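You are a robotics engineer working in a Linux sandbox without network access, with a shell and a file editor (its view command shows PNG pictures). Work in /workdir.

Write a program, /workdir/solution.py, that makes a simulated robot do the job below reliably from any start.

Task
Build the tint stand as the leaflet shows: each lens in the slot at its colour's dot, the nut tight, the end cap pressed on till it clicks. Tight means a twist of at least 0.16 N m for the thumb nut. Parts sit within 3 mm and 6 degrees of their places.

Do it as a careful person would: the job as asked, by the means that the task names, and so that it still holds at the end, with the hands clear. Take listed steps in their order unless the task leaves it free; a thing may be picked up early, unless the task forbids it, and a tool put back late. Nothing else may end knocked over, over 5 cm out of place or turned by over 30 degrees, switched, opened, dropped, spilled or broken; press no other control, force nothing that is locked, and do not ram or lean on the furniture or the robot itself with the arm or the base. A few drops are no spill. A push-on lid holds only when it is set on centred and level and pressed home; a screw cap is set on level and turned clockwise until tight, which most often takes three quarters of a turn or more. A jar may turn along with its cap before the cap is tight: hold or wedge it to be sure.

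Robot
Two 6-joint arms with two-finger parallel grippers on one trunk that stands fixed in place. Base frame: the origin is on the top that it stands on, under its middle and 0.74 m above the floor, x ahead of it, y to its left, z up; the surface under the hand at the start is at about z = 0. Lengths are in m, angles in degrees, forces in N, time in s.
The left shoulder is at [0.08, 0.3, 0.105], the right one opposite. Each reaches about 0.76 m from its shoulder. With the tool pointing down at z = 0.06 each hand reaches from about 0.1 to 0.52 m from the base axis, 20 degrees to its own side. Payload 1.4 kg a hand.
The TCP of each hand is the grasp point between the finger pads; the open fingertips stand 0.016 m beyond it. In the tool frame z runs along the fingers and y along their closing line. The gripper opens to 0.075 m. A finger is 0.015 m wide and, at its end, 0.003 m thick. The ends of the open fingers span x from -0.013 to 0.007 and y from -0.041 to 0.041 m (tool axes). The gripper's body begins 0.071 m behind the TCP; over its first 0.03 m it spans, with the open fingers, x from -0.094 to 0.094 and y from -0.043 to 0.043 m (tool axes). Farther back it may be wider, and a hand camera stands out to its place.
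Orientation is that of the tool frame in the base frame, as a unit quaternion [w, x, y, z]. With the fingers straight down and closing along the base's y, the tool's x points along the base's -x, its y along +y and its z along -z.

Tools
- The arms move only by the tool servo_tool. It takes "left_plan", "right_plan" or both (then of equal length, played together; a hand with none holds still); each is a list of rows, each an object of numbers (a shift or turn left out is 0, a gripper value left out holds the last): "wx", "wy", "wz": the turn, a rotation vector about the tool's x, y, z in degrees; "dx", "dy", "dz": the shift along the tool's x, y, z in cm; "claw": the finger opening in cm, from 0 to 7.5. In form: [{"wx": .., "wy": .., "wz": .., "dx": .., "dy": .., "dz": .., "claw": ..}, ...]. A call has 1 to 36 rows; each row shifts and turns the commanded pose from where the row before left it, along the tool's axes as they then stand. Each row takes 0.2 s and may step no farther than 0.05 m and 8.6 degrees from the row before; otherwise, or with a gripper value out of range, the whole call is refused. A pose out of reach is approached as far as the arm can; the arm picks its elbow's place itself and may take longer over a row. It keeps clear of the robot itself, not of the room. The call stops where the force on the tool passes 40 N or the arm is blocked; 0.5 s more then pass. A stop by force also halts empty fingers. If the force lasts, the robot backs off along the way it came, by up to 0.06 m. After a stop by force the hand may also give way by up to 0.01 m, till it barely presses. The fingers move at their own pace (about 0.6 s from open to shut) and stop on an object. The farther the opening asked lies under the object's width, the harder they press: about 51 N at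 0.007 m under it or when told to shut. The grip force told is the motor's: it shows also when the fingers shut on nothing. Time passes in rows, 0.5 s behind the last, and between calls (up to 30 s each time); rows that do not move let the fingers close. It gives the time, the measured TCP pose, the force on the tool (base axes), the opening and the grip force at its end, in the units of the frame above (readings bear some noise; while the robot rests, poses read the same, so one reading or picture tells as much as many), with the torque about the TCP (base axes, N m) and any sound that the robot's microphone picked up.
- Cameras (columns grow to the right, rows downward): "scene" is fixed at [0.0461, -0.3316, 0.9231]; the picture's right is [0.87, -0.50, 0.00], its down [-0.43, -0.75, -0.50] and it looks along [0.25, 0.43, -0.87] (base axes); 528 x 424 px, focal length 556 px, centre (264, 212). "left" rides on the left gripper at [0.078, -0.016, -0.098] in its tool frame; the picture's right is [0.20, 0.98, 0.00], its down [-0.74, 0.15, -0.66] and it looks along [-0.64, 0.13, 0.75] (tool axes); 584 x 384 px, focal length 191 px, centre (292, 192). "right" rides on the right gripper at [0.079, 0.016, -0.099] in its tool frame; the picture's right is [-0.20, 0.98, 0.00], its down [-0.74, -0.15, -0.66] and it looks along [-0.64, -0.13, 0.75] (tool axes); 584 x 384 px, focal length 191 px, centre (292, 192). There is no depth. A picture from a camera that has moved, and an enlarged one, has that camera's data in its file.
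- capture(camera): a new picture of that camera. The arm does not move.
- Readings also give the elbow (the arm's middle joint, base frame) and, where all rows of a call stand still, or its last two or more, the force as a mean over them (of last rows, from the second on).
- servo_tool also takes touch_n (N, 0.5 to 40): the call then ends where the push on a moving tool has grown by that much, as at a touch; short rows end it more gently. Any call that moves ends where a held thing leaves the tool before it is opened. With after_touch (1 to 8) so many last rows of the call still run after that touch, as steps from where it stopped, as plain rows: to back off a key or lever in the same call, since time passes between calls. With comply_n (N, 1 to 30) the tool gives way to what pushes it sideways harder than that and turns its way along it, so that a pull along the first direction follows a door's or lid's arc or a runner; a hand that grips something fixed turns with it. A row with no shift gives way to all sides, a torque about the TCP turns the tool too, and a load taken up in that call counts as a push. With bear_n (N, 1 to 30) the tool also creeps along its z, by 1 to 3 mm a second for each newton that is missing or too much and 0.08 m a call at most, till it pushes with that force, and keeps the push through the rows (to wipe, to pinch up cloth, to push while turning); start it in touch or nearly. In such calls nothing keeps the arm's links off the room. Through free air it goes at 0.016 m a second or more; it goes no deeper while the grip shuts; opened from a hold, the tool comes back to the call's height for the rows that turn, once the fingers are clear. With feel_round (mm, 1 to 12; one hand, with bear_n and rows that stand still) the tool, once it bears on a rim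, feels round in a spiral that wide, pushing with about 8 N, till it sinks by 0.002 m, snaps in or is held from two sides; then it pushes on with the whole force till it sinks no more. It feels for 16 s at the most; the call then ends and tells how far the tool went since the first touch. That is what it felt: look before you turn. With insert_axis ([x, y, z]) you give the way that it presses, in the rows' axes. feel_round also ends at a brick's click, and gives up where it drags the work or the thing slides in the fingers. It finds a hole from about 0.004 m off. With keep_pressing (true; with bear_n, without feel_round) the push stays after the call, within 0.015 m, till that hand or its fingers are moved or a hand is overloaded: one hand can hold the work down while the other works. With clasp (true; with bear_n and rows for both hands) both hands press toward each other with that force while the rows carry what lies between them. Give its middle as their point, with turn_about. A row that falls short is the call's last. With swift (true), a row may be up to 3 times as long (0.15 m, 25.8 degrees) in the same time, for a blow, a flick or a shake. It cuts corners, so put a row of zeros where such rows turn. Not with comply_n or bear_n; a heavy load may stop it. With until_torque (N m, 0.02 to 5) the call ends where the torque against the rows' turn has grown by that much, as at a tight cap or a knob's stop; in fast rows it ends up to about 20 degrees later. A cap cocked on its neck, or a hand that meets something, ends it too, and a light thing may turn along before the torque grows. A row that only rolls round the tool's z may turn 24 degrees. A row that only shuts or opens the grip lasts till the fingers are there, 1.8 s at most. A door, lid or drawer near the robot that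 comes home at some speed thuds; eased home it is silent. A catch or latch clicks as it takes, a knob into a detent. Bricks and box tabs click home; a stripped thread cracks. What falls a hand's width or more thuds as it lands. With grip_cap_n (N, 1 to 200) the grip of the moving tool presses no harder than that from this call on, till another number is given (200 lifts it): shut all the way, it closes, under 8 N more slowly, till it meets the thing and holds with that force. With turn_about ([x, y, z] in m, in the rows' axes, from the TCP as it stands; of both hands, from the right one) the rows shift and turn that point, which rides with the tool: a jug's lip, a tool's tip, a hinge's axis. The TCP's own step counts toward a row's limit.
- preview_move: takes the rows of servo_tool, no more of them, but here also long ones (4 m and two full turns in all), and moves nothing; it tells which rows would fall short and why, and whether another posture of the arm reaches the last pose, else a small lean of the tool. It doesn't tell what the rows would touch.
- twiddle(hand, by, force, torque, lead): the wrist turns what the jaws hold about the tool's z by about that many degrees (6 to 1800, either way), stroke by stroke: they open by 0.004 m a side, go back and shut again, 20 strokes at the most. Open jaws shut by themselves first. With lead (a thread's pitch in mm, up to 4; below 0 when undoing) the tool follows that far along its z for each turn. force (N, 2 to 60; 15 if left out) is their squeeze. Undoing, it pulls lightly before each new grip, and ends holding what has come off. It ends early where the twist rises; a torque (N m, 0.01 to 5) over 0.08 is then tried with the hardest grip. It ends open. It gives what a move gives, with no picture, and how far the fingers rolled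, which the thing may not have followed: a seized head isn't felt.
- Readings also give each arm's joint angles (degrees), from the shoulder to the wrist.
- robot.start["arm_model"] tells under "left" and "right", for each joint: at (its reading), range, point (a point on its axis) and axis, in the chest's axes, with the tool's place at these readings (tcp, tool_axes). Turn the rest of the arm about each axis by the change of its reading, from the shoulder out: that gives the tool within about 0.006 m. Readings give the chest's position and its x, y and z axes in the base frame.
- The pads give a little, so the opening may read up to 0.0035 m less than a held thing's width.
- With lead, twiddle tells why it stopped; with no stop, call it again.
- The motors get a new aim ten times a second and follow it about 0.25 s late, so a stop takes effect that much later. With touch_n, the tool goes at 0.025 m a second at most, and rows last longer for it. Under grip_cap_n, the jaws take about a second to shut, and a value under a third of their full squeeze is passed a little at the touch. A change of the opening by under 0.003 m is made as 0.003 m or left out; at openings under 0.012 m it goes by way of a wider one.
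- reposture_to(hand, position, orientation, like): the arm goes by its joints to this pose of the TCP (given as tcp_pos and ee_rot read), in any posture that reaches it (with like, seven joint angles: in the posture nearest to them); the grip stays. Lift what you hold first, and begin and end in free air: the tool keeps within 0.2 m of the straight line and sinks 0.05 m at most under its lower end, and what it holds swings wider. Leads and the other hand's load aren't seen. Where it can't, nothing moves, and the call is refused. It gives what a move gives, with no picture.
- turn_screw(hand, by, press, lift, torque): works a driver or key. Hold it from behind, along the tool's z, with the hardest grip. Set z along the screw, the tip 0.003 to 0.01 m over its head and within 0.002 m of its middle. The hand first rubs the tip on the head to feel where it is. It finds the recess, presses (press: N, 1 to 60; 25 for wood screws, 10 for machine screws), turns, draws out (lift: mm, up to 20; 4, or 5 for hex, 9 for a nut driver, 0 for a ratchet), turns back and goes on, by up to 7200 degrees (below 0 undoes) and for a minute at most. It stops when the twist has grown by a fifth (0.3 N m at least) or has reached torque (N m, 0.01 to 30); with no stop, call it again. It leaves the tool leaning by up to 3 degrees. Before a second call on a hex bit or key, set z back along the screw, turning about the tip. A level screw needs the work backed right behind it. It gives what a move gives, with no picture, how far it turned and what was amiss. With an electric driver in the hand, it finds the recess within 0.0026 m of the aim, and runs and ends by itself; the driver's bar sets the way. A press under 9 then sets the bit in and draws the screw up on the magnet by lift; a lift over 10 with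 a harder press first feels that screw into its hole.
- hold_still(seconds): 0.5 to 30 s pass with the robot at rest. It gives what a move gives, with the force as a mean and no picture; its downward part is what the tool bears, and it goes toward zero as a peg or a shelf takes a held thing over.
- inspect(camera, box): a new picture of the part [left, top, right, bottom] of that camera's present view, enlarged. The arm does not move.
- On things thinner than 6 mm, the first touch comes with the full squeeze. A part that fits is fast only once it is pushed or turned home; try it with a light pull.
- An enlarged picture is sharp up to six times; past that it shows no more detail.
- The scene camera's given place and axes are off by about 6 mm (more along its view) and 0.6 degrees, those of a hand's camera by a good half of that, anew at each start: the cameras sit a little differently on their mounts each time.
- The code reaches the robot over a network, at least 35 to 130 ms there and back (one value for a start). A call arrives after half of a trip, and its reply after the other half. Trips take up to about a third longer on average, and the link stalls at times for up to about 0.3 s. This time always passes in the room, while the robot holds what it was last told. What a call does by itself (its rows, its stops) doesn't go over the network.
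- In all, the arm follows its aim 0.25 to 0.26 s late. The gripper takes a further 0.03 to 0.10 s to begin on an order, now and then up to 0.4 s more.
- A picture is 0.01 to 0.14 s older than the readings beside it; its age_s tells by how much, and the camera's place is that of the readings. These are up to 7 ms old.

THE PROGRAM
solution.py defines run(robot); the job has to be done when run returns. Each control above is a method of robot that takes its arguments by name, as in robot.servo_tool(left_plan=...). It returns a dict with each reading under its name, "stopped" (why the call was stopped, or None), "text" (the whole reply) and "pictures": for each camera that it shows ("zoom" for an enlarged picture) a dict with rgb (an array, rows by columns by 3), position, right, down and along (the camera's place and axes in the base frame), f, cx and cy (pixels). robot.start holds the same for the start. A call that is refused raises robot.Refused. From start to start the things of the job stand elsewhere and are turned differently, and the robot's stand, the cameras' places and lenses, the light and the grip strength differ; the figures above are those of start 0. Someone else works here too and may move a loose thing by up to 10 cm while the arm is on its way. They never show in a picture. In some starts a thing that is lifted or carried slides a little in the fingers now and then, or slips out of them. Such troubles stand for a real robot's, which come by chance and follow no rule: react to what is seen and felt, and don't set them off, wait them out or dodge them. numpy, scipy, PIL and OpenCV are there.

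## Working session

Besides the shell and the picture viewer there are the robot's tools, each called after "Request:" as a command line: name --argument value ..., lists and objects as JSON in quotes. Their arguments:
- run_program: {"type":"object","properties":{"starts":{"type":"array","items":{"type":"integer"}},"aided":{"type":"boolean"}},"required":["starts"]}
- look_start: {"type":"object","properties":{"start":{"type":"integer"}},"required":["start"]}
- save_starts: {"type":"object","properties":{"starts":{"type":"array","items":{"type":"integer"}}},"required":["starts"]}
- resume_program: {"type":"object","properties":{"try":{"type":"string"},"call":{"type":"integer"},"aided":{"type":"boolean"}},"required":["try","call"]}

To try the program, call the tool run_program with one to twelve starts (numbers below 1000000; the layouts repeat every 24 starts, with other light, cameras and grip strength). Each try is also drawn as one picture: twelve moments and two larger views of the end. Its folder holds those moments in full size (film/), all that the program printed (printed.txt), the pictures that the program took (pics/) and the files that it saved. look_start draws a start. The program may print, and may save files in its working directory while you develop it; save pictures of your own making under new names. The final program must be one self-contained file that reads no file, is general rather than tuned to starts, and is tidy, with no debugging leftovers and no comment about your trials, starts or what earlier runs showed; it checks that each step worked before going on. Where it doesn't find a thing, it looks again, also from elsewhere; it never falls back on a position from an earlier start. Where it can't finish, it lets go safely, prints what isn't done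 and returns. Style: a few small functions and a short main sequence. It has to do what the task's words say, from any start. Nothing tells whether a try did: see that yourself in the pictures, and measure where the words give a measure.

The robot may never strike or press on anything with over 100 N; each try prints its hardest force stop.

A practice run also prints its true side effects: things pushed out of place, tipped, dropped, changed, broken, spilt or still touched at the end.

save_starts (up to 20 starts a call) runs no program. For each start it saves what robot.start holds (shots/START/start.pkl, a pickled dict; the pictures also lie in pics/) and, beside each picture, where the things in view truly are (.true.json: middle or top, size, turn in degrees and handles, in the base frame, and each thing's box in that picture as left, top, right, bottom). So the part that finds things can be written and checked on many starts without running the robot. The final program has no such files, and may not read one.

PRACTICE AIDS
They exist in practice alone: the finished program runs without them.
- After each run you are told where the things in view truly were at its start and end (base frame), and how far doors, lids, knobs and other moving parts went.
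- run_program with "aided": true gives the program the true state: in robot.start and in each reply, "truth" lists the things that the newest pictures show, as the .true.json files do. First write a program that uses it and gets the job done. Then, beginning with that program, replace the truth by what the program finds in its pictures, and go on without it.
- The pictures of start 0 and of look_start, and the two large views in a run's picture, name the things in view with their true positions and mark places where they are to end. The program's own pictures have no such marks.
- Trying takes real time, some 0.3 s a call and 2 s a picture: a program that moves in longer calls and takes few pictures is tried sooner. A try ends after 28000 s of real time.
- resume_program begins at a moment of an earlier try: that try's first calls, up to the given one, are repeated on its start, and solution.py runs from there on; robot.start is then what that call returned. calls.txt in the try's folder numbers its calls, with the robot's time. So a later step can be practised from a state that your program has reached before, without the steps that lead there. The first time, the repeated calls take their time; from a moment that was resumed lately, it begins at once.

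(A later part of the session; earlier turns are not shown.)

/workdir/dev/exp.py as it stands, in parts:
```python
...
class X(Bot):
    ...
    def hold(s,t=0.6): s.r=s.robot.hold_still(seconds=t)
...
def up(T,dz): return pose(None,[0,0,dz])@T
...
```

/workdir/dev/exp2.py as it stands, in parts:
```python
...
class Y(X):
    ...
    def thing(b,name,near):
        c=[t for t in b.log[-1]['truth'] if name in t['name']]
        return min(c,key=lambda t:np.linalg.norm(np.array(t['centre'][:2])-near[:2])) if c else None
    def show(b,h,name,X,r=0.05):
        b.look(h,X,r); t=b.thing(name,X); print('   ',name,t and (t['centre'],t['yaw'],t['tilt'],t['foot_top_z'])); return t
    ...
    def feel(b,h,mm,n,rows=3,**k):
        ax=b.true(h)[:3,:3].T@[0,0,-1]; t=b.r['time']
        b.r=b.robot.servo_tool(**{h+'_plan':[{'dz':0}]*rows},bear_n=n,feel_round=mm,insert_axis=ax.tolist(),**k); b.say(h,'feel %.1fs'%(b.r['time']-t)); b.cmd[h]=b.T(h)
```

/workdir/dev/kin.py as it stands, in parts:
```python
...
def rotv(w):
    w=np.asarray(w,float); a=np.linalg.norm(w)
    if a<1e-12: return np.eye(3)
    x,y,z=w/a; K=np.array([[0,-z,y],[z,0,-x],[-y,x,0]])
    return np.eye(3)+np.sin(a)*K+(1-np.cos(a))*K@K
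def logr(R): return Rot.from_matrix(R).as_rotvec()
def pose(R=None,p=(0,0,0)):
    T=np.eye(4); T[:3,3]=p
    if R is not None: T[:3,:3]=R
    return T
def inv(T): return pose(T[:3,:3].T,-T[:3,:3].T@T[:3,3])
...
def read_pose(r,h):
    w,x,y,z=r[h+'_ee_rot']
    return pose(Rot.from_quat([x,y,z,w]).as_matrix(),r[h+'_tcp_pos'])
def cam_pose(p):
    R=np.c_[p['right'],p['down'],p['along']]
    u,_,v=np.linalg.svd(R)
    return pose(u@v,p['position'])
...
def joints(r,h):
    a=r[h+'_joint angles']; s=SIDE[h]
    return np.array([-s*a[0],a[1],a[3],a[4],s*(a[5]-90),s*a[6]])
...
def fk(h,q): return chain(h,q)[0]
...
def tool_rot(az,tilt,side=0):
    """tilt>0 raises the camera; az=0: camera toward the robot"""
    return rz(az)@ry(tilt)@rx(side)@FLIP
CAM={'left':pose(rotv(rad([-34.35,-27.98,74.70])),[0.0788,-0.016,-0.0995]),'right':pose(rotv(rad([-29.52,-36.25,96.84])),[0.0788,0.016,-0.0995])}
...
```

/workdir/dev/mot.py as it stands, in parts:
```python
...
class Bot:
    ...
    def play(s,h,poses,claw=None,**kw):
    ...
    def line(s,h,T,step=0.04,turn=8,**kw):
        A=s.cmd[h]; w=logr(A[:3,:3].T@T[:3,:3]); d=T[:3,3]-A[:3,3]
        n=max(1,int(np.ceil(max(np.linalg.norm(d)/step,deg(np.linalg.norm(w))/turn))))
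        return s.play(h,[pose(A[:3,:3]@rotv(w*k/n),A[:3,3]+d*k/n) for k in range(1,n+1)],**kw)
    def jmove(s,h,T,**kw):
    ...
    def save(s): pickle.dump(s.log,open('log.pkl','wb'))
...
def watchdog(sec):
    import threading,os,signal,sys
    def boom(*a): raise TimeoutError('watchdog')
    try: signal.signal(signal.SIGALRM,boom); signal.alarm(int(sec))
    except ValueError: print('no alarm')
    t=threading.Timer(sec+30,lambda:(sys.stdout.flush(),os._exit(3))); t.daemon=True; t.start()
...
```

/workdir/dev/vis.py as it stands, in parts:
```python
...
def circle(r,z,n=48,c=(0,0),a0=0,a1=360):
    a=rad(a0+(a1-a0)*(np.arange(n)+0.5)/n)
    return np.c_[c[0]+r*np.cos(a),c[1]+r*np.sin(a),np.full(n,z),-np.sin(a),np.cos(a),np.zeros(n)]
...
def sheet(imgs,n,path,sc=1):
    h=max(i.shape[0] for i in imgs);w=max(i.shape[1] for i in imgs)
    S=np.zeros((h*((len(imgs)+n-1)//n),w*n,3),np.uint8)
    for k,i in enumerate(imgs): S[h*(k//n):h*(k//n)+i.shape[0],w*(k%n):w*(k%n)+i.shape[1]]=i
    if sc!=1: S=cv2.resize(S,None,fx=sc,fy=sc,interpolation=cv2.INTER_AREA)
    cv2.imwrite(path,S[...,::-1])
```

View /workdir/pics/m2.png

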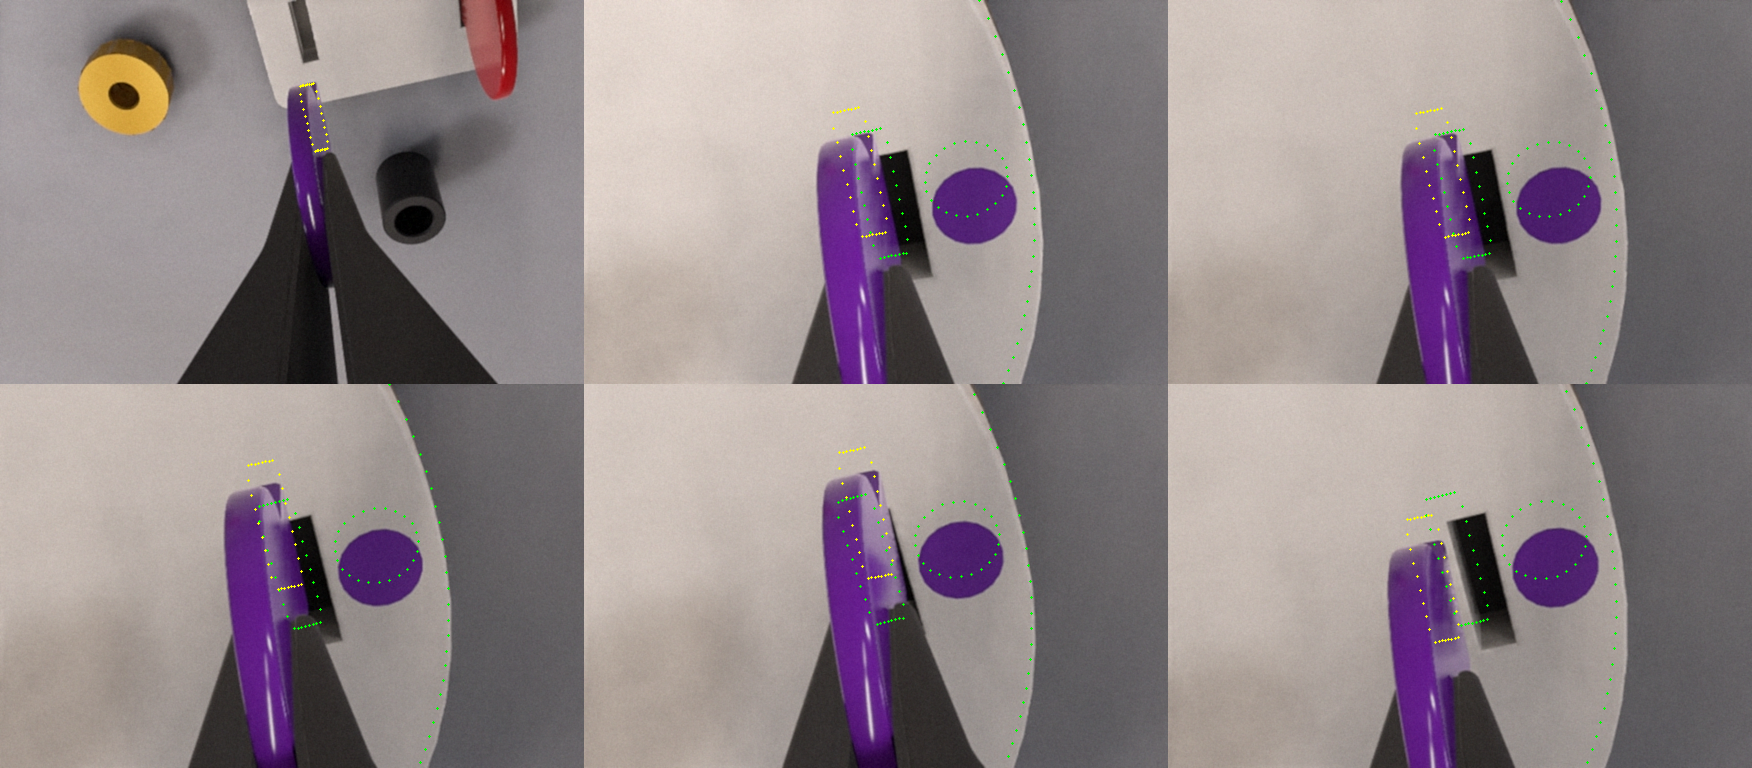

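```bash
cd /workdir; cat > /tmp/s.py <<'E'
import sys,pickle; sys.path.insert(0,'dev')
from vis import *
np.set_printoptions(precision=2,suppress=True,linewidth=200)
for f,st in [('022_start11',3),('008_start11',4),('011_start0',1),('011_start2',1)]:
    L=pickle.load(open(f'runs/{f}/log.pkl','rb'))
    for p in L[::st]:
        h=p['cam']
        if h=='scene': continue
        T=read_pose(p['r'],h); D=inv(T)@cam_pose(p)@inv(CAM[h]); q=joints(p['r'],h); F=fk(h,q); 
        Tc=cam_pose(p)@inv(CAM[h])
        print(f[:3],h[0],q.round(0),'cam-read(world)',(Tc-T)[:3,3]*1000,deg(logr(D[:3,:3])),'| fk-read',(F-T)[:3,3]*1000,deg(logr(T[:3,:3].T@F[:3,:3])),'| cam-fk',(Tc-F)[:3,3]*1000)
E
python /tmp/s.py
```

```text
022 r [-17.  18.  87.  73.  -0. -72.] cam-read(world) [-1.17 -0.34  0.22] [0.59 0.21 0.07] | fk-read [-0.18 -0.26 -0.21] [ 0.05 -0.04  0.02] | cam-fk [-0.99 -0.08  0.43]
022 r [ 74.   1. 113.  66.  -0.  32.] cam-read(world) [ 0.5  -1.37 -0.18] [-0.05 -0.08  0.04] | fk-read [0.34 0.15 0.05] [ 0.03 -0.04  0.01] | cam-fk [ 0.16 -1.52 -0.24]
022 r [ 75.   0. 113.  66.  -0.  32.] cam-read(world) [ 0.3  -1.58  0.04] [ 0.06 -0.09  0.07] | fk-read [ 0.22  0.08 -0.06] [ 0.11 -0.01  0.03] | cam-fk [ 0.08 -1.65  0.1 ]
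022 r [ 76.   0. 114.  66.  -1.  32.] cam-read(world) [ 0.56 -1.16 -0.11] [ 0.   -0.07  0.07] | fk-read [-0.15  0.21  0.5 ] [-0.01 -0.07 -0.11] | cam-fk [ 0.71 -1.37 -0.61]
022 r [ 75.  -0. 113.  66.  -0.  35.] cam-read(world) [ 0.34 -1.5   0.26] [ 0.04 -0.15  0.03] | fk-read [0.18 0.15 0.12] [ 0.09 -0.06  0.01] | cam-fk [ 0.16 -1.66  0.14]
022 r [ 73.   1. 113.  66.   0.  27.] cam-read(world) [ 0.56 -1.59 -0.02] [-0.06 -0.16  0.03] | fk-read [0.09 0.06 0.4 ] [ 0.02 -0.19  0.  ] | cam-fk [ 0.47 -1.65 -0.41]
008 l [-38.   1.  98.  72.  12.  86.] cam-read(world) [1.53 0.45 0.96] [ 0.02 -0.58 -0.43] | fk-read [0.   0.26 0.16] [-0.03 -0.01 -0.11] | cam-fk [1.53 0.18 0.8 ]
008 l [ -8. -22. 120.  74.  -6. -41.] cam-read(world) [-0.94 -0.42 -0.1 ] [ 0.12 -0.   -0.39] | fk-read [ 0.05 -0.18  0.02] [-0.   -0.1  -0.04] | cam-fk [-0.99 -0.25 -0.12]
008 l [ 10.  16.  90.  82. -15. 104.] cam-read(world) [0.79 0.27 0.78] [-0.09 -0.04 -0.5 ] | fk-read [0.24 0.03 0.61] [ 0.04  0.09 -0.03] | cam-fk [0.56 0.24 0.18]
008 l [-62.   1. 103.  71.  14.  79.] cam-read(world) [-0.19 -0.24  0.26] [-0.11 -0.25  0.32] | fk-read [0.41 0.23 0.11] [-0.04 -0.05 -0.06] | cam-fk [-0.6  -0.47  0.15]
008 l [-25.  -5. 102.  81.  -4. -65.] cam-read(world) [-0.65  0.16  0.21] [ 0.31 -0.12  0.32] | fk-read [-0.07  0.03  0.09] [-0.02  0.05 -0.02] | cam-fk [-0.57  0.13  0.12]
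008 l [   8.    5.  102.   65.  -18. -100.] cam-read(world) [ 0.29 -0.02  0.28] [0.04 0.08 0.7 ] | fk-read [-0.18  0.12 -0.07] [ 0.02  0.   -0.05] | cam-fk [ 0.47 -0.14  0.35]
008 l [-40.  -1. 102.  67.  -0.  70.] cam-read(world) [ 0.52 -0.6   0.57] [-0.02  0.05 -0.34] | fk-read [-0.01 -0.36  0.32] [ 0.12  0.03 -0.  ] | cam-fk [ 0.53 -0.24  0.25]
008 l [-24. -11. 113.  68. -12.  44.] cam-read(world) [-0.2   0.05  0.08] [-0.17  0.01  0.31] | fk-read [-0.25 -0.02  0.07] [ 0.03  0.05 -0.07] | cam-fk [0.05 0.06 0.01]
008 r [-30.   9.  95.  77.  -2.  64.] cam-read(world) [ 0.81 -1.47 -0.18] [-0.25 -0.09 -0.76] | fk-read [0.16 0.22 0.17] [-0.13 -0.    0.09] | cam-fk [ 0.65 -1.69 -0.34]
008 r [ -8.  10.  87.  78.  -8. 112.] cam-read(world) [-1.3   0.18 -0.66] [-0.38 -0.84 -0.52] | fk-read [ 0.1  -0.01  0.28] [0.04 0.05 0.05] | cam-fk [-1.41  0.19 -0.94]
008 r [ 32.   1. 104.  84. -15.  74.] cam-read(world) [ 0.74 -1.6   0.13] [ 0.04  0.1  -0.33] | fk-read [ 0.06 -0.06  0.31] [0.11 0.05 0.15] | cam-fk [ 0.68 -1.54 -0.18]
008 r [-41.   3.  94.  77.   8.  90.] cam-read(world) [ 1.22 -1.75 -0.15] [ 0.03 -0.22 -0.82] | fk-read [ 0.35 -0.17 -0.11] [ 0.06  0.04 -0.05] | cam-fk [ 0.87 -1.58 -0.04]
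008 r [   4.   -8.  113.   80.  -22. -109.] cam-read(world) [ 0.28 -1.07 -0.13] [0.44 0.04 0.26] | fk-read [0.04 0.13 0.26] [ 0.04  0.03 -0.03] | cam-fk [ 0.24 -1.2  -0.4 ]
008 r [-23.   1. 105.  78.  13. -64.] cam-read(world) [ 1.48 -1.17 -0.21] [0.02 0.09 0.65] | fk-read [-0.22 -0.31  0.08] [-0.05  0.02  0.06] | cam-fk [ 1.7  -0.85 -0.29]
008 r [ 28. -15. 117.  72.  -1. -41.] cam-read(world) [ 1.18 -1.16 -0.37] [ 0.09 -0.14 -0.27] | fk-read [ 0.03  0.1  -0.11] [-0.03  0.01 -0.07] | cam-fk [ 1.15 -1.27 -0.26]
008 r [-54. -12. 110.  83.  13.  41.] cam-read(world) [ 0.75 -0.12  0.16] [-0.08  0.07  0.33] | fk-read [ 0.18 -0.17  0.4 ] [ 0.02  0.02 -0.17] | cam-fk [ 0.57  0.05 -0.24]
011 l [  -5.  -12.   86.   84.   34. -103.] cam-read(world) [ 0.52  0.29 -1.19] [0.06 0.02 0.37] | fk-read [-0.02 -0.12  0.36] [-0.07 -0.09  0.06] | cam-fk [ 0.54  0.41 -1.54]
011 l [ 50. -12.  86.  84. -34. 103.] cam-read(world) [ 0.66  0.54 -1.1 ] [ 0.    0.02 -0.35] | fk-read [-0.05  0.14 -0.06] [ 0.   -0.14 -0.  ] | cam-fk [ 0.7   0.4  -1.05]
011 l [ -4. -12.  86.  84. -35. 105.] cam-read(world) [ 0.26 -1.01 -1.36] [-0.03  0.05  0.12] | fk-read [ 0.02 -0.1  -0.04] [0.01 0.02 0.1 ] | cam-fk [ 0.24 -0.91 -1.32]
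011 r [  5. -12.  86.  83. -34. 104.] cam-read(world) [-1.17 -0.92  0.14] [ 0.    0.03 -0.18] | fk-read [0.27 0.29 0.14] [ 0.03 -0.01  0.04] | cam-fk [-1.44 -1.21  0.  ]
011 r [ -50.  -12.   86.   85.   34. -104.] cam-read(world) [-0.28 -0.69  0.23] [0.12 0.   0.23] | fk-read [-0.02  0.35  0.52] [ 0.03 -0.01 -0.01] | cam-fk [-0.26 -1.04 -0.29]
011 r [   5.  -12.   86.   84.   35. -105.] cam-read(world) [-1.15  0.47  0.07] [ 0.17  0.11 -0.11] | fk-read [-0.08  0.23 -0.18] [0.08 0.09 0.05] | cam-fk [-1.07  0.24  0.25]
011 l [  -5.  -12.   86.   83.   34. -103.] cam-read(world) [0.17 0.46 0.28] [-0.04  0.26  0.76] | fk-read [-0.05  0.4   0.13] [-0.03  0.13 -0.09] | cam-fk [0.22 0.06 0.16]
011 l [ 50. -12.  86.  84. -34. 103.] cam-read(world) [1.02 0.41 1.  ] [-0.07  0.21 -0.58] | fk-read [0.11 0.04 0.18] [-0.03  0.05  0.08] | cam-fk [0.91 0.36 0.82]
011 l [ -6. -12.  86.  84. -35. 105.] cam-read(world) [ 0.05 -1.07  0.6 ] [-0.25  0.    0.32] | fk-read [-0.27 -0.35  0.28] [-0.08  0.01  0.18] | cam-fk [ 0.32 -0.72  0.32]
011 r [  5. -12.  86.  84. -34. 103.] cam-read(world) [ 0.57 -1.73  0.36] [-0.08  0.19 -0.46] | fk-read [-0.01  0.15 -0.17] [-0.06 -0.03  0.02] | cam-fk [ 0.57 -1.88  0.53]
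011 r [ -50.  -12.   86.   85.   34. -104.] cam-read(world) [ 1.09 -1.27  0.68] [-0.09  0.2   0.69] | fk-read [-0.1  -0.18 -0.05] [-0.05  0.    0.06] | cam-fk [ 1.19 -1.09  0.73]
011 r [   4.  -12.   86.   84.   35. -104.] cam-read(world) [ 0.22 -0.29  0.26] [ 0.07  0.04 -0.08] | fk-read [-0.09 -0.16  0.27] [ 0.   -0.01 -0.  ] | cam-fk [ 0.31 -0.13 -0.01]
```

```bash
cd /workdir; grep -n "" runs/022_start11/calls.txt | sed -n '84,97p' | tr '\n' ';'; cat >> dev/exp2.py <<'E'
    def settle(b,h,T):
        A=b.cmd[h]; b.play(h,[pose(A[:3,:3]@rotv(logr(A[:3,:3].T@T[:3,:3])*k),A[:3,3]+(T-A)[:3,3]*k) for k in (.25,.5,.75,1,1,1,1,1)])
    def reach(b,h,Tr,n=4):
        qd=ik(h,Tr); out=[]
        for i in range(n):
            q=ik(h,b.T(h)); qc=ik(h,b.cmd[h]); e=qd-q
            E=inv(b.T(h))@Tr; out.append((round(np.linalg.norm(E[:3,3])*1000,1),round(deg(np.linalg.norm(logr(E[:3,:3]))),1)))
            if out[-1][0]<0.5 and out[-1][1]<0.4: break
            b.settle(h,fk(h,qc+e))
        print('    reach',[tuple(map(float,o)) for o in out])
E
cat > solution.py <<'E'
import sys; sys.path.insert(0,'/workdir/dev')
from exp2 import *
def run(robot):
    watchdog(550)
    b=Y(robot); h='right'
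    try:
        b.hold(0.5); H0=b.T(h)
        for dx,dy,dw in [(0,0,0),(1.5,0,0),(0,1.5,0),(-1.5,-1.5,0),(0,0,2),(0,0,4),(1,-1,-3),(0,2.5,0)]:
            print('trial',dx,dy,dw)
            b.reach(h,H0); t=b.show(h,'lens',S+[-.056,-.016,0.045],0.025); ti=b.thing('large',S)
            a=ti['yaw']+180; Q=np.array(ti['centre'])+rz(a)@[0.0582,0,0]; d=Q-t['centre']; d[2]=0.0455-t['foot_top_z'][0]
            H0=pose(None,d)@b.T(h)@pose(rz(-(a-90-t['yaw'])))
            b.reach(h,H0@pose(rz(dw),[dx/1000,dy/1000,0]))
            t=b.show(h,'lens',S+[-.056,-.016,0.045],0.025); print('    err',rz(-a)@(t['centre']-Q)*1000,t['yaw']-a+90)
            b.feel(h,3,8); t=b.show(h,'lens',S+[-.056,-.016,0.045],0.025)
            b.line(h,up(b.cmd[h],0.016),step=0.004); b.hold(0.5)
    finally: b.save()
E
```

```text
84:84 111.8 s hold_still;85:85 112.8 s hold_still;86:86 113.9 s hold_still;87:87 115.0 s hold_still;88:88 115.8 s servo_tool;89:89 116.5 s servo_tool;90:90 116.6 s inspect;91:91 117.4 s servo_tool;92:92 117.5 s inspect;93:93 135.1 s servo_tool;94:94 135.2 s inspect;95:95 136.3 s servo_tool;96:96 137.1 s servo_tool;97:97 137.9 s servo_tool;
```

Request:
resume_program --try "022_start11" --call 90 --aided true

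```text
start 11: the program ran to its end; ended at 398 s after 102 calls; force stops 0; side effects: ts purple is still touched; picture: runs/023_start11/film.png
truly, at the start (base frame, m): spindle base middle [0.198, -0.064, 0.1], turned 13.0 degrees; foot collar middle [0.562, -0.278, 0.007], turned 144.0 degrees; sample lens middle [0.447, -0.359, 0.031], turned -90.0 degrees; sample lens middle [0.422, 0.254, 0.031], turned -103.0 degrees; sample lens middle [0.399, -0.301, 0.031], turned -90.0 degrees; sample lens middle [0.482, 0.299, 0.031], turned -103.0 degrees; sample lens middle [0.447, -0.243, 0.031], turned -90.0 degrees; sample lens middle [0.449, 0.367, 0.031], turned -103.0 degrees; sample lens middle [0.399, -0.359, 0.031], turned -90.0 degrees; sample lens middle [0.496, 0.356, 0.031], turned -103.0 degrees; large tier middle [0.216, 0.155, 0.015], turned -27.0 degrees; sample lens middle [0.399, -0.243, 0.031], turned -90.0 degrees; sample lens middle [0.436, 0.31, 0.031], turned -103.0 degrees; sample lens middle [0.469, 0.243, 0.031], turned -103.0 degrees; sample lens middle [0.447, -0.301, 0.031], turned -90.0 degrees; small tier middle [0.23, -0.33, 0.015], turned -124.0 degrees
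truly, at the end (base frame, m): spindle base middle [0.198, -0.064, 0.1], turned 13.0 degrees; sample lens middle [0.451, -0.358, 0.031], turned -89.0 degrees; sample lens middle [0.422, 0.254, 0.031], turned -103.0 degrees; sample lens middle [0.402, -0.301, 0.031], turned -89.0 degrees; sample lens middle [0.482, 0.299, 0.031], turned -103.0 degrees; sample lens middle [0.447, -0.242, 0.031], turned -89.0 degrees; sample lens middle [0.449, 0.367, 0.031], turned -103.0 degrees; sample lens middle [0.139, -0.083, 0.068], turned 108.0 degrees; sample lens middle [0.496, 0.356, 0.031], turned -103.0 degrees; large tier middle [0.198, -0.064, 0.043], turned 17.0 degrees; sample lens middle [0.399, -0.243, 0.031], turned -89.0 degrees; sample lens middle [0.436, 0.31, 0.031], turned -103.0 degrees; sample lens middle [0.469, 0.243, 0.031], turned -103.0 degrees; sample lens middle [0.45, -0.3, 0.031], turned -89.0 degrees; small tier middle [0.23, -0.33, 0.015], turned -124.0 degrees; tier spacer middle [0.379, -0.09, 0.014], turned 113.0 degrees
  lens ([0.143, -0.082, 0.071], 108.0, 1, [0.045, 0.096])
    reach [(2.2, 1.0), (1.1, 0.5), (1.7, 0.2), (1.0, 0.5)]
    lens ([0.144, -0.082, 0.071], 109.0, 1, [0.045, 0.096])
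    err [-0.3363 -0.8869 28.    ] 0.0
feel 17.6s t 249.0 p [139.9 -79.8  83.7] F [1.6, 3.3, 10.2] M [0.09, 0.07, 0.06] w 0.0032 54.0 ['the right tool went since the first touch: [-0.0001, -0.0008, -0.0001]']
    lens ([0.144, -0.084, 0.066], 109.0, 1, [0.04, 0.092])
trial 0 0 2
    reach [(6.7, 0.5), (3.5, 0.4), (0.8, 0.3), (0.6, 0.2)]
    lens ([0.143, -0.084, 0.071], 109.0, 1, [0.045, 0.096])
    reach [(1.5, 2.0), (0.4, 0.8), (1.0, 0.3), (1.7, 0.4)]
    lens ([0.145, -0.081, 0.072], 107.0, 1, [0.047, 0.098])
    err [-1.6073 -1.5069 29.    ] -2.0
feel 18.0s t 287.2 p [139.5 -81.2  83.6] F [1.8, 1.8, 9.6] M [0.04, 0.03, 0.07] w 0.0032 54.1 ['the right tool went since the first touch: [-0.0002, -0.0008, 0.0]']
    lens ([0.144, -0.085, 0.066], 107.0, 1, [0.04, 0.092])
trial 0 0 4
    reach [(7.1, 2.6), (3.0, 0.7), (0.8, 0.3), (0.2, 0.2)]
    lens ([0.144, -0.082, 0.072], 109.0, 1, [0.046, 0.097])
    reach [(1.1, 4.0), (0.4, 0.7), (1.6, 0.2), (2.5, 0.5)]
    lens ([0.143, -0.082, 0.071], 105.0, 0, [0.045, 0.096])
    err [ 0.6093 -1.2125 28.    ] -4.0
feel 17.8s t 323.0 p [141.6 -80.6  82.9] F [-0.7, 3.1, 13.6] M [-0.09, 0.04, 0.05] w 0.0032 53.7 ['the right tool went since the first touch: [0.0007, 0.0003, -0.0003]']
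    lens ([0.143, -0.085, 0.066], 104.0, 3, [0.039, 0.092])
trial 1 -1 -3
    reach [(6.9, 5.0), (1.3, 0.5), (0.4, 0.1)]
    lens ([0.144, -0.083, 0.071], 109.0, 1, [0.046, 0.097])
    reach [(1.1, 2.0), (0.5, 0.4), (0.8, 0.2), (1.0, 0.3)]
    lens ([0.145, -0.082, 0.07], 111.0, 1, [0.045, 0.096])
    err [-1.2806  0.4321 27.    ] 3.0
feel 17.6s t 356.4 p [144.  -79.2  83.7] F [-0.4, 4.2, 9.3] M [0.02, 0.1, -0.04] w 0.0032 53.9 ['the right tool went since the first touch: [0.0009, -0.0005, 0.0002]']
    lens ([0.146, -0.083, 0.066], 112.0, 1, [0.04, 0.092])
trial 0 2.5 0
    reach [(8.2, 2.9), (3.0, 0.8), (0.9, 0.2), (1.0, 0.3)]
    lens ([0.143, -0.082, 0.07], 108.0, 1, [0.045, 0.096])
    reach [(2.0, 0.0), (1.2, 0.0), (0.8, 0.2), (0.6, 0.2)]
    lens ([0.142, -0.082, 0.071], 108.0, 1, [0.045, 0.096])
    err [ 1.5725 -0.495  28.    ] 0.0
feel 18.6s t 395.2 p [137.4 -79.4  73.7] F [-0.2, -3.0, 5.6] M [0.06, -0.01, 0.03] w 0.0032 53.7 ['the right tool went since the first touch: [-0.0001, -0.0006, 0.0001]']
    lens ([0.142, -0.084, 0.056], 108.0, 1, [0.031, 0.082])
```

```bash
cd /workdir; grep -v "^    lens" runs/023_start11/printed.txt | cut -c1-250 | head -24
```

```text
trial 0 0 0
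    reach [(0.0, 0.0)]
    reach [(5.5, 0.0), (2.4, 0.2), (1.7, 0.4), (1.6, 0.4)]
    err [ 0.0409 -0.0555 28.    ] 0.0
feel 17.7s t 144.2 p [140.1 -80.9  83. ] F [-1.3, 3.8, 12.3] M [-0.12, 0.01, -0.04] w 0.0032 53.7 ['the right tool went since the first touch: [0.0008, -0.0005, -0.0001]']
trial 1.5 0 0
    reach [(5.3, 0.8), (2.0, 0.6), (1.0, 0.2), (0.4, 0.2)]
    reach [(2.7, 2.0), (0.9, 0.5), (1.3, 0.4), (1.0, 0.4)]
    err [-0.3296  0.1231 29.    ] 0.0
feel 17.9s t 180.0 p [141.9 -81.9  83.3] F [-0.3, 4.2, 11.4] M [-0.07, 0.09, 0.02] w 0.0032 54.1 ['the right tool went since the first touch: [0.0007, -0.0005, 0.0]']
trial 0 1.5 0
    reach [(6.3, 1.0), (1.9, 0.6), (0.5, 0.5), (0.7, 0.4)]
    reach [(1.7, 0.0), (0.3, 0.2)]
    err [ 1.5725 -0.495  27.    ] 0.0
feel 17.6s t 211.2 p [137.5 -80.8  83. ] F [0.7, -2.2, 7.1] M [-0.11, -0.01, 0.07] w 0.0032 54.5 ['the right tool went since the first touch: [0.0, -0.0008, 0.0]']
trial -1.5 -1.5 0
    reach [(7.8, 0.5), (2.9, 0.4), (0.5, 0.1), (0.6, 0.2)]
    reach [(2.2, 1.0), (1.1, 0.5), (1.7, 0.2), (1.0, 0.5)]
    err [-0.3363 -0.8869 28.    ] 0.0
feel 17.6s t 249.0 p [139.9 -79.8  83.7] F [1.6, 3.3, 10.2] M [0.09, 0.07, 0.06] w 0.0032 54.0 ['the right tool went since the first touch: [-0.0001, -0.0008, -0.0001]']
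trial 0 0 2
    reach [(6.7, 0.5), (3.5, 0.4), (0.8, 0.3), (0.6, 0.2)]
    reach [(1.5, 2.0), (0.4, 0.8), (1.0, 0.3), (1.7, 0.4)]
    err [-1.6073 -1.5069 29.    ] -2.0
```

```bash
cd /workdir; cat > solution.py <<'E'
import sys; sys.path.insert(0,'/workdir/dev')
from exp2 import *
def run(robot):
    watchdog(550)
    b=Y(robot); h='right'; D={}
    rng=np.random.default_rng(1)
    b.jmove(h,pose(tool_rot(20,0),[0.36,-0.25,0.13]))
    q0=ik(h,b.cmd[h]); st=np.array([.06,.1,.1,.15,.15,.2])
    rec=[]
    for k in list(range(0,10))+list(range(10,-10,-1))+list(range(-10,11)):
        q=q0+k*st; b.play(h,[fk(h,q)]*4); rec.append((q,ik(h,b.T(h))))
    D['stair']=np.array(rec)
    for name,amp,n,rep in [('none',0,0,1),('d1',1,8,1),('d2',1,8,2),('d3',2,10,1)]:
        rec=[]
        for i in range(12):
            q=q0+rng.normal(size=6)*st*3
            A=np.array([.25,.4,.5,1,1,1.2])*amp
            P=[fk(h,q+A*(-1)**k*(1-k/n)) for k in range(n) for _ in range(rep)]+[fk(h,q)]*4
            b.play(h,P); rec.append((q,ik(h,b.T(h))))
        D[name]=np.array(rec)
    pickle.dump(D,open('d.pkl','wb'))
E
```

```text
(no output)
```

Request:
run_program --starts '[11,3]' --aided true

```text
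start 11: the program crashed; ended at 179 s after 89 calls; force stops 0; side effects: none; picture: runs/024_start11/film.png
truly, at the start (base frame, m): spindle base middle [0.198, -0.064, 0.1], turned 13.0 degrees; foot collar middle [0.562, -0.278, 0.007], turned 144.0 degrees; sample lens middle [0.447, -0.359, 0.031], turned -90.0 degrees; sample lens middle [0.422, 0.254, 0.031], turned -103.0 degrees; sample lens middle [0.399, -0.301, 0.031], turned -90.0 degrees; sample lens middle [0.482, 0.299, 0.031], turned -103.0 degrees; sample lens middle [0.447, -0.243, 0.031], turned -90.0 degrees; sample lens middle [0.449, 0.367, 0.031], turned -103.0 degrees; sample lens middle [0.399, -0.359, 0.031], turned -90.0 degrees; sample lens middle [0.496, 0.356, 0.031], turned -103.0 degrees; large tier middle [0.216, 0.155, 0.015], turned -27.0 degrees; sample lens middle [0.399, -0.243, 0.031], turned -90.0 degrees; sample lens middle [0.436, 0.31, 0.031], turned -103.0 degrees; sample lens middle [0.469, 0.243, 0.031], turned -103.0 degrees; sample lens middle [0.447, -0.301, 0.031], turned -90.0 degrees; small tier middle [0.23, -0.33, 0.015], turned -124.0 degrees
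truly, at the end (base frame, m): spindle base middle [0.198, -0.064, 0.1], turned 13.0 degrees; foot collar middle [0.562, -0.278, 0.007], turned 144.0 degrees; sample lens middle [0.447, -0.359, 0.031], turned -90.0 degrees; sample lens middle [0.422, 0.254, 0.031], turned -103.0 degrees; sample lens middle [0.399, -0.301, 0.031], turned -90.0 degrees; sample lens middle [0.482, 0.299, 0.031], turned -103.0 degrees; sample lens middle [0.447, -0.243, 0.031], turned -90.0 degrees; sample lens middle [0.449, 0.367, 0.031], turned -103.0 degrees; sample lens middle [0.399, -0.359, 0.031], turned -90.0 degrees; sample lens middle [0.496, 0.356, 0.031], turned -103.0 degrees; large tier middle [0.216, 0.155, 0.015], turned -27.0 degrees; sample lens middle [0.399, -0.243, 0.031], turned -90.0 degrees; sample lens middle [0.436, 0.31, 0.031], turned -103.0 degrees; sample lens middle [0.469, 0.243, 0.031], turned -103.0 degrees; sample lens middle [0.447, -0.301, 0.031], turned -90.0 degrees; small tier middle [0.23, -0.33, 0.015], turned -124.0 degrees
Traceback (most recent call last):
  File "solution.py", line 19, in run
    b.play(h,P); rec.append((q,ik(h,b.T(h))))
    ~~~~~~^^^^^
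  File "/workdir/dev/mot.py", line 21, in play
    s.r=s.robot.servo_tool(**{h+'_plan':s.rows(h,part,claw)},**kw)
        ~~~~~~~~~~~~~~~~~~^^^^^^^^^^^^^^^^^^^^^^^^^^^^^^^^^^^^^^^^
Refused: row 2 steps farther than a row can; nothing moved

start 3: the program crashed; ended at 179 s after 89 calls; force stops 0; side effects: none; picture: runs/024_start3/film.png
truly, at the start (base frame, m): spindle base middle [0.295, -0.071, 0.1], turned -3.0 degrees; foot collar middle [0.319, -0.29, 0.007], turned -61.0 degrees; sample lens middle [0.548, -0.361, 0.031], turned -77.0 degrees; sample lens middle [0.413, 0.236, 0.031], turned -91.0 degrees; sample lens middle [0.488, -0.316, 0.031], turned -77.0 degrees; sample lens middle [0.463, 0.293, 0.031], turned -91.0 degrees; sample lens middle [0.521, -0.248, 0.031], turned -77.0 degrees; sample lens middle [0.416, 0.352, 0.031], turned -91.0 degrees; sample lens middle [0.501, -0.372, 0.031], turned -77.0 degrees; sample lens middle [0.464, 0.351, 0.031], turned -91.0 degrees; large tier middle [0.259, 0.164, 0.015], turned -15.0 degrees; sample lens middle [0.474, -0.259, 0.031], turned -77.0 degrees; sample lens middle [0.415, 0.294, 0.031], turned -91.0 degrees; sample lens middle [0.461, 0.235, 0.031], turned -91.0 degrees; sample lens middle [0.534, -0.304, 0.031], turned -77.0 degrees; small tier middle [0.184, -0.31, 0.015], turned 13.0 degrees
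truly, at the end (base frame, m): spindle base middle [0.295, -0.071, 0.1], turned -3.0 degrees; foot collar middle [0.319, -0.29, 0.007], turned -61.0 degrees; sample lens middle [0.548, -0.361, 0.031], turned -77.0 degrees; sample lens middle [0.413, 0.236, 0.031], turned -91.0 degrees; sample lens middle [0.488, -0.316, 0.031], turned -77.0 degrees; sample lens middle [0.463, 0.293, 0.031], turned -91.0 degrees; sample lens middle [0.521, -0.248, 0.031], turned -77.0 degrees; sample lens middle [0.416, 0.352, 0.031], turned -91.0 degrees; sample lens middle [0.501, -0.372, 0.031], turned -77.0 degrees; sample lens middle [0.464, 0.351, 0.031], turned -91.0 degrees; large tier middle [0.259, 0.164, 0.015], turned -15.0 degrees; sample lens middle [0.474, -0.259, 0.031], turned -77.0 degrees; sample lens middle [0.415, 0.294, 0.031], turned -91.0 degrees; sample lens middle [0.461, 0.235, 0.031], turned -91.0 degrees; sample lens middle [0.534, -0.304, 0.031], turned -77.0 degrees; small tier middle [0.184, -0.31, 0.015], turned 13.0 degrees
Traceback (most recent call last):
  File "solution.py", line 19, in run
    b.play(h,P); rec.append((q,ik(h,b.T(h))))
    ~~~~~~^^^^^
  File "/workdir/dev/mot.py", line 21, in play
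    s.r=s.robot.servo_tool(**{h+'_plan':s.rows(h,part,claw)},**kw)
        ~~~~~~~~~~~~~~~~~~^^^^^^^^^^^^^^^^^^^^^^^^^^^^^^^^^^^^^^^^
Refused: row 2 steps farther than a row can; nothing moved
```

```bash
cd /workdir; cat > /tmp/s.py <<'E'
import sys,pickle,glob; sys.path.insert(0,'dev')
from vis import *
np.set_printoptions(precision=2,suppress=True,linewidth=200)
ims=[]
for f in sorted(glob.glob('runs/024_*/d.pkl')):
    D=pickle.load(open(f,'rb')); S=D['stair']
    for j in range(6):
        im=np.full((300,300,3),255,np.uint8); c=S[:,0,j]-S[0,0,j]; r=S[:,1,j]-S[0,0,j]; s=130/abs(c).max()
        cv2.line(im,(0,300),(300,0),(200,200,200)); P=np.c_[150+c*s,150-r*s].astype(np.int32); cv2.polylines(im,[P],False,(255,0,0))
        for p in P: cv2.circle(im,tuple(map(int,p)),2,(0,0,0),-1)
        cv2.putText(im,'J%d +-%.1f'%(j+1,abs(c).max()),(5,20),0,.6,(0,0,0)); ims.append(im)
    for k in ['none','d1','d2','d3']:
        e=D[k][:,0]-D[k][:,1]; x=np.array([(fk('right',a)-fk('right',b))[:3,3]*1000 for a,b in D[k]]); print(k,e.mean(0),e.std(0),x.std(0))
sheet(ims,6,'pics/m2.png')
E
python /tmp/s.py
```

```text
Traceback (most recent call last):
  File "/tmp/s.py", line 14, in <module>
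    sheet(ims,6,'pics/m2.png')
    ~~~~~^^^^^^^^^^^^^^^^^^^^^
  File "/workdir/dev/vis.py", line 45, in sheet
    h=max(i.shape[0] for i in imgs);w=max(i.shape[1] for i in imgs)
ValueError: max() iterable argument is empty
```

View /workdir/pics/m2.png

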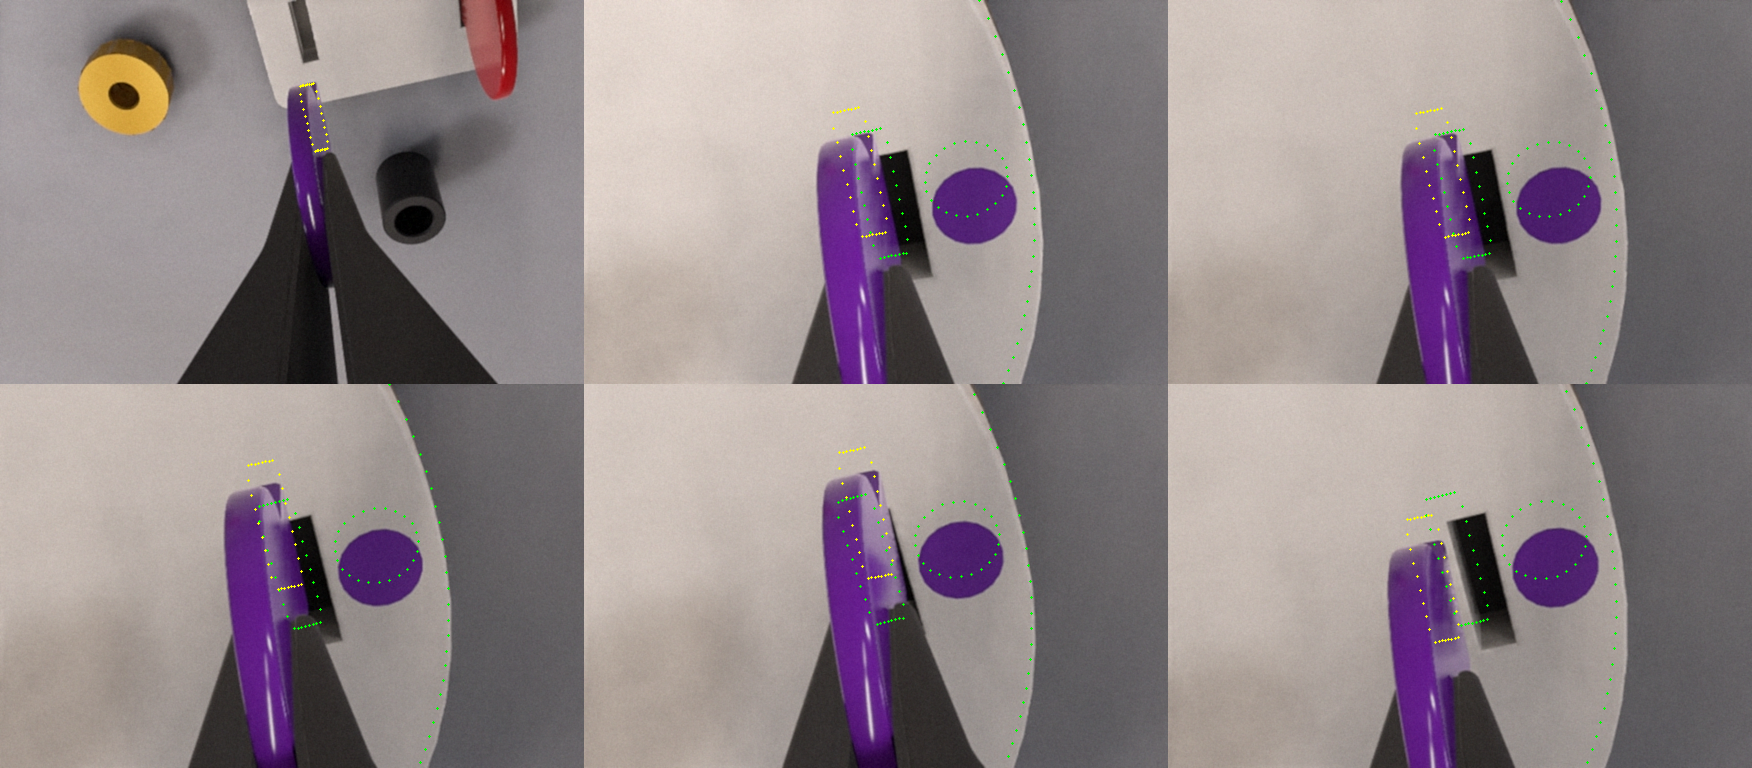

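```bash
cd /workdir; sed -i "s/('d3',2,10,1)/('d3',1.5,14,1)/; s/A=np.array(\[.25,.4,.5,1,1,1.2\])/A=np.array([.25,.4,-.5,-1,1,1.2])/; s/^    pickle.dump/        pickle.dump/" solution.py; sed -i 's/024_/025_/' /tmp/s.py
```

```text
(no output)
```

Request:
run_program --starts '[11,3]' --aided true

```text
start 11: the program ran to its end; ended at 230 s after 100 calls; force stops 0; side effects: none; picture: runs/025_start11/film.png
truly, at the start (base frame, m): spindle base middle [0.198, -0.064, 0.1], turned 13.0 degrees; foot collar middle [0.562, -0.278, 0.007], turned 144.0 degrees; sample lens middle [0.447, -0.359, 0.031], turned -90.0 degrees; sample lens middle [0.422, 0.254, 0.031], turned -103.0 degrees; sample lens middle [0.399, -0.301, 0.031], turned -90.0 degrees; sample lens middle [0.482, 0.299, 0.031], turned -103.0 degrees; sample lens middle [0.447, -0.243, 0.031], turned -90.0 degrees; sample lens middle [0.449, 0.367, 0.031], turned -103.0 degrees; sample lens middle [0.399, -0.359, 0.031], turned -90.0 degrees; sample lens middle [0.496, 0.356, 0.031], turned -103.0 degrees; large tier middle [0.216, 0.155, 0.015], turned -27.0 degrees; sample lens middle [0.399, -0.243, 0.031], turned -90.0 degrees; sample lens middle [0.436, 0.31, 0.031], turned -103.0 degrees; sample lens middle [0.469, 0.243, 0.031], turned -103.0 degrees; sample lens middle [0.447, -0.301, 0.031], turned -90.0 degrees; small tier middle [0.23, -0.33, 0.015], turned -124.0 degrees
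truly, at the end (base frame, m): spindle base middle [0.198, -0.064, 0.1], turned 13.0 degrees; foot collar middle [0.562, -0.278, 0.007], turned 144.0 degrees; sample lens middle [0.447, -0.359, 0.031], turned -90.0 degrees; sample lens middle [0.422, 0.254, 0.031], turned -103.0 degrees; sample lens middle [0.399, -0.301, 0.031], turned -90.0 degrees; sample lens middle [0.482, 0.299, 0.031], turned -103.0 degrees; sample lens middle [0.447, -0.243, 0.031], turned -90.0 degrees; sample lens middle [0.449, 0.367, 0.031], turned -103.0 degrees; sample lens middle [0.399, -0.359, 0.031], turned -90.0 degrees; sample lens middle [0.496, 0.356, 0.031], turned -103.0 degrees; large tier middle [0.216, 0.155, 0.015], turned -27.0 degrees; sample lens middle [0.399, -0.243, 0.031], turned -90.0 degrees; sample lens middle [0.436, 0.31, 0.031], turned -103.0 degrees; sample lens middle [0.469, 0.243, 0.031], turned -103.0 degrees; sample lens middle [0.447, -0.301, 0.031], turned -90.0 degrees; small tier middle [0.23, -0.33, 0.015], turned -124.0 degrees

start 3: the program ran to its end; ended at 229 s after 100 calls; force stops 0; side effects: none; picture: runs/025_start3/film.png
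truly, at the start (base frame, m): spindle base middle [0.295, -0.071, 0.1], turned -3.0 degrees; foot collar middle [0.319, -0.29, 0.007], turned -61.0 degrees; sample lens middle [0.548, -0.361, 0.031], turned -77.0 degrees; sample lens middle [0.413, 0.236, 0.031], turned -91.0 degrees; sample lens middle [0.488, -0.316, 0.031], turned -77.0 degrees; sample lens middle [0.463, 0.293, 0.031], turned -91.0 degrees; sample lens middle [0.521, -0.248, 0.031], turned -77.0 degrees; sample lens middle [0.416, 0.352, 0.031], turned -91.0 degrees; sample lens middle [0.501, -0.372, 0.031], turned -77.0 degrees; sample lens middle [0.464, 0.351, 0.031], turned -91.0 degrees; large tier middle [0.259, 0.164, 0.015], turned -15.0 degrees; sample lens middle [0.474, -0.259, 0.031], turned -77.0 degrees; sample lens middle [0.415, 0.294, 0.031], turned -91.0 degrees; sample lens middle [0.461, 0.235, 0.031], turned -91.0 degrees; sample lens middle [0.534, -0.304, 0.031], turned -77.0 degrees; small tier middle [0.184, -0.31, 0.015], turned 13.0 degrees
truly, at the end (base frame, m): spindle base middle [0.295, -0.071, 0.1], turned -3.0 degrees; foot collar middle [0.319, -0.29, 0.007], turned -61.0 degrees; sample lens middle [0.548, -0.361, 0.031], turned -77.0 degrees; sample lens middle [0.413, 0.236, 0.031], turned -91.0 degrees; sample lens middle [0.488, -0.316, 0.031], turned -77.0 degrees; sample lens middle [0.463, 0.293, 0.031], turned -91.0 degrees; sample lens middle [0.521, -0.248, 0.031], turned -77.0 degrees; sample lens middle [0.416, 0.352, 0.031], turned -91.0 degrees; sample lens middle [0.501, -0.372, 0.031], turned -77.0 degrees; sample lens middle [0.464, 0.351, 0.031], turned -91.0 degrees; large tier middle [0.259, 0.164, 0.015], turned -15.0 degrees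; sample lens middle [0.474, -0.259, 0.031], turned -77.0 degrees; sample lens middle [0.415, 0.294, 0.031], turned -91.0 degrees; sample lens middle [0.461, 0.235, 0.031], turned -91.0 degrees; sample lens middle [0.534, -0.304, 0.031], turned -77.0 degrees; small tier middle [0.184, -0.31, 0.015], turned 13.0 degrees
```

```bash
cd /workdir; python /tmp/s.py
```

```text
none [ 0.16 -0.08 -0.28  0.17 -0.29 -0.28] [0.11 0.16 0.21 0.31 0.32 0.27] [0.98 1.02 0.96]
d1 [ 0.13 -0.14  0.04  0.08 -0.16 -0.08] [0.08 0.11 0.19 0.16 0.17 0.18] [0.51 0.66 0.56]
d2 [ 0.09 -0.24  0.22  0.02 -0.13 -0.06] [0.08 0.11 0.21 0.14 0.07 0.1 ] [0.61 0.41 0.53]
d3 [ 0.1  -0.32  0.38 -0.02 -0.13  0.02] [0.07 0.09 0.16 0.08 0.1  0.09] [0.82 0.32 0.44]
none [ 0.01 -0.24 -0.06  0.11 -0.18 -0.32] [0.08 0.19 0.26 0.31 0.27 0.23] [1.12 0.92 0.7 ]
d1 [ 0.11 -0.06 -0.11  0.18 -0.09 -0.02] [0.08 0.15 0.19 0.1  0.16 0.21] [0.76 0.54 0.38]
d2 [ 0.01 -0.27  0.23  0.06 -0.01 -0.01] [0.07 0.11 0.15 0.17 0.09 0.09] [0.69 0.36 0.51]
d3 [ 0.1  -0.35  0.39 -0.02 -0.06 -0.01] [0.07 0.08 0.16 0.13 0.1  0.13] [0.31 0.36 0.37]
```

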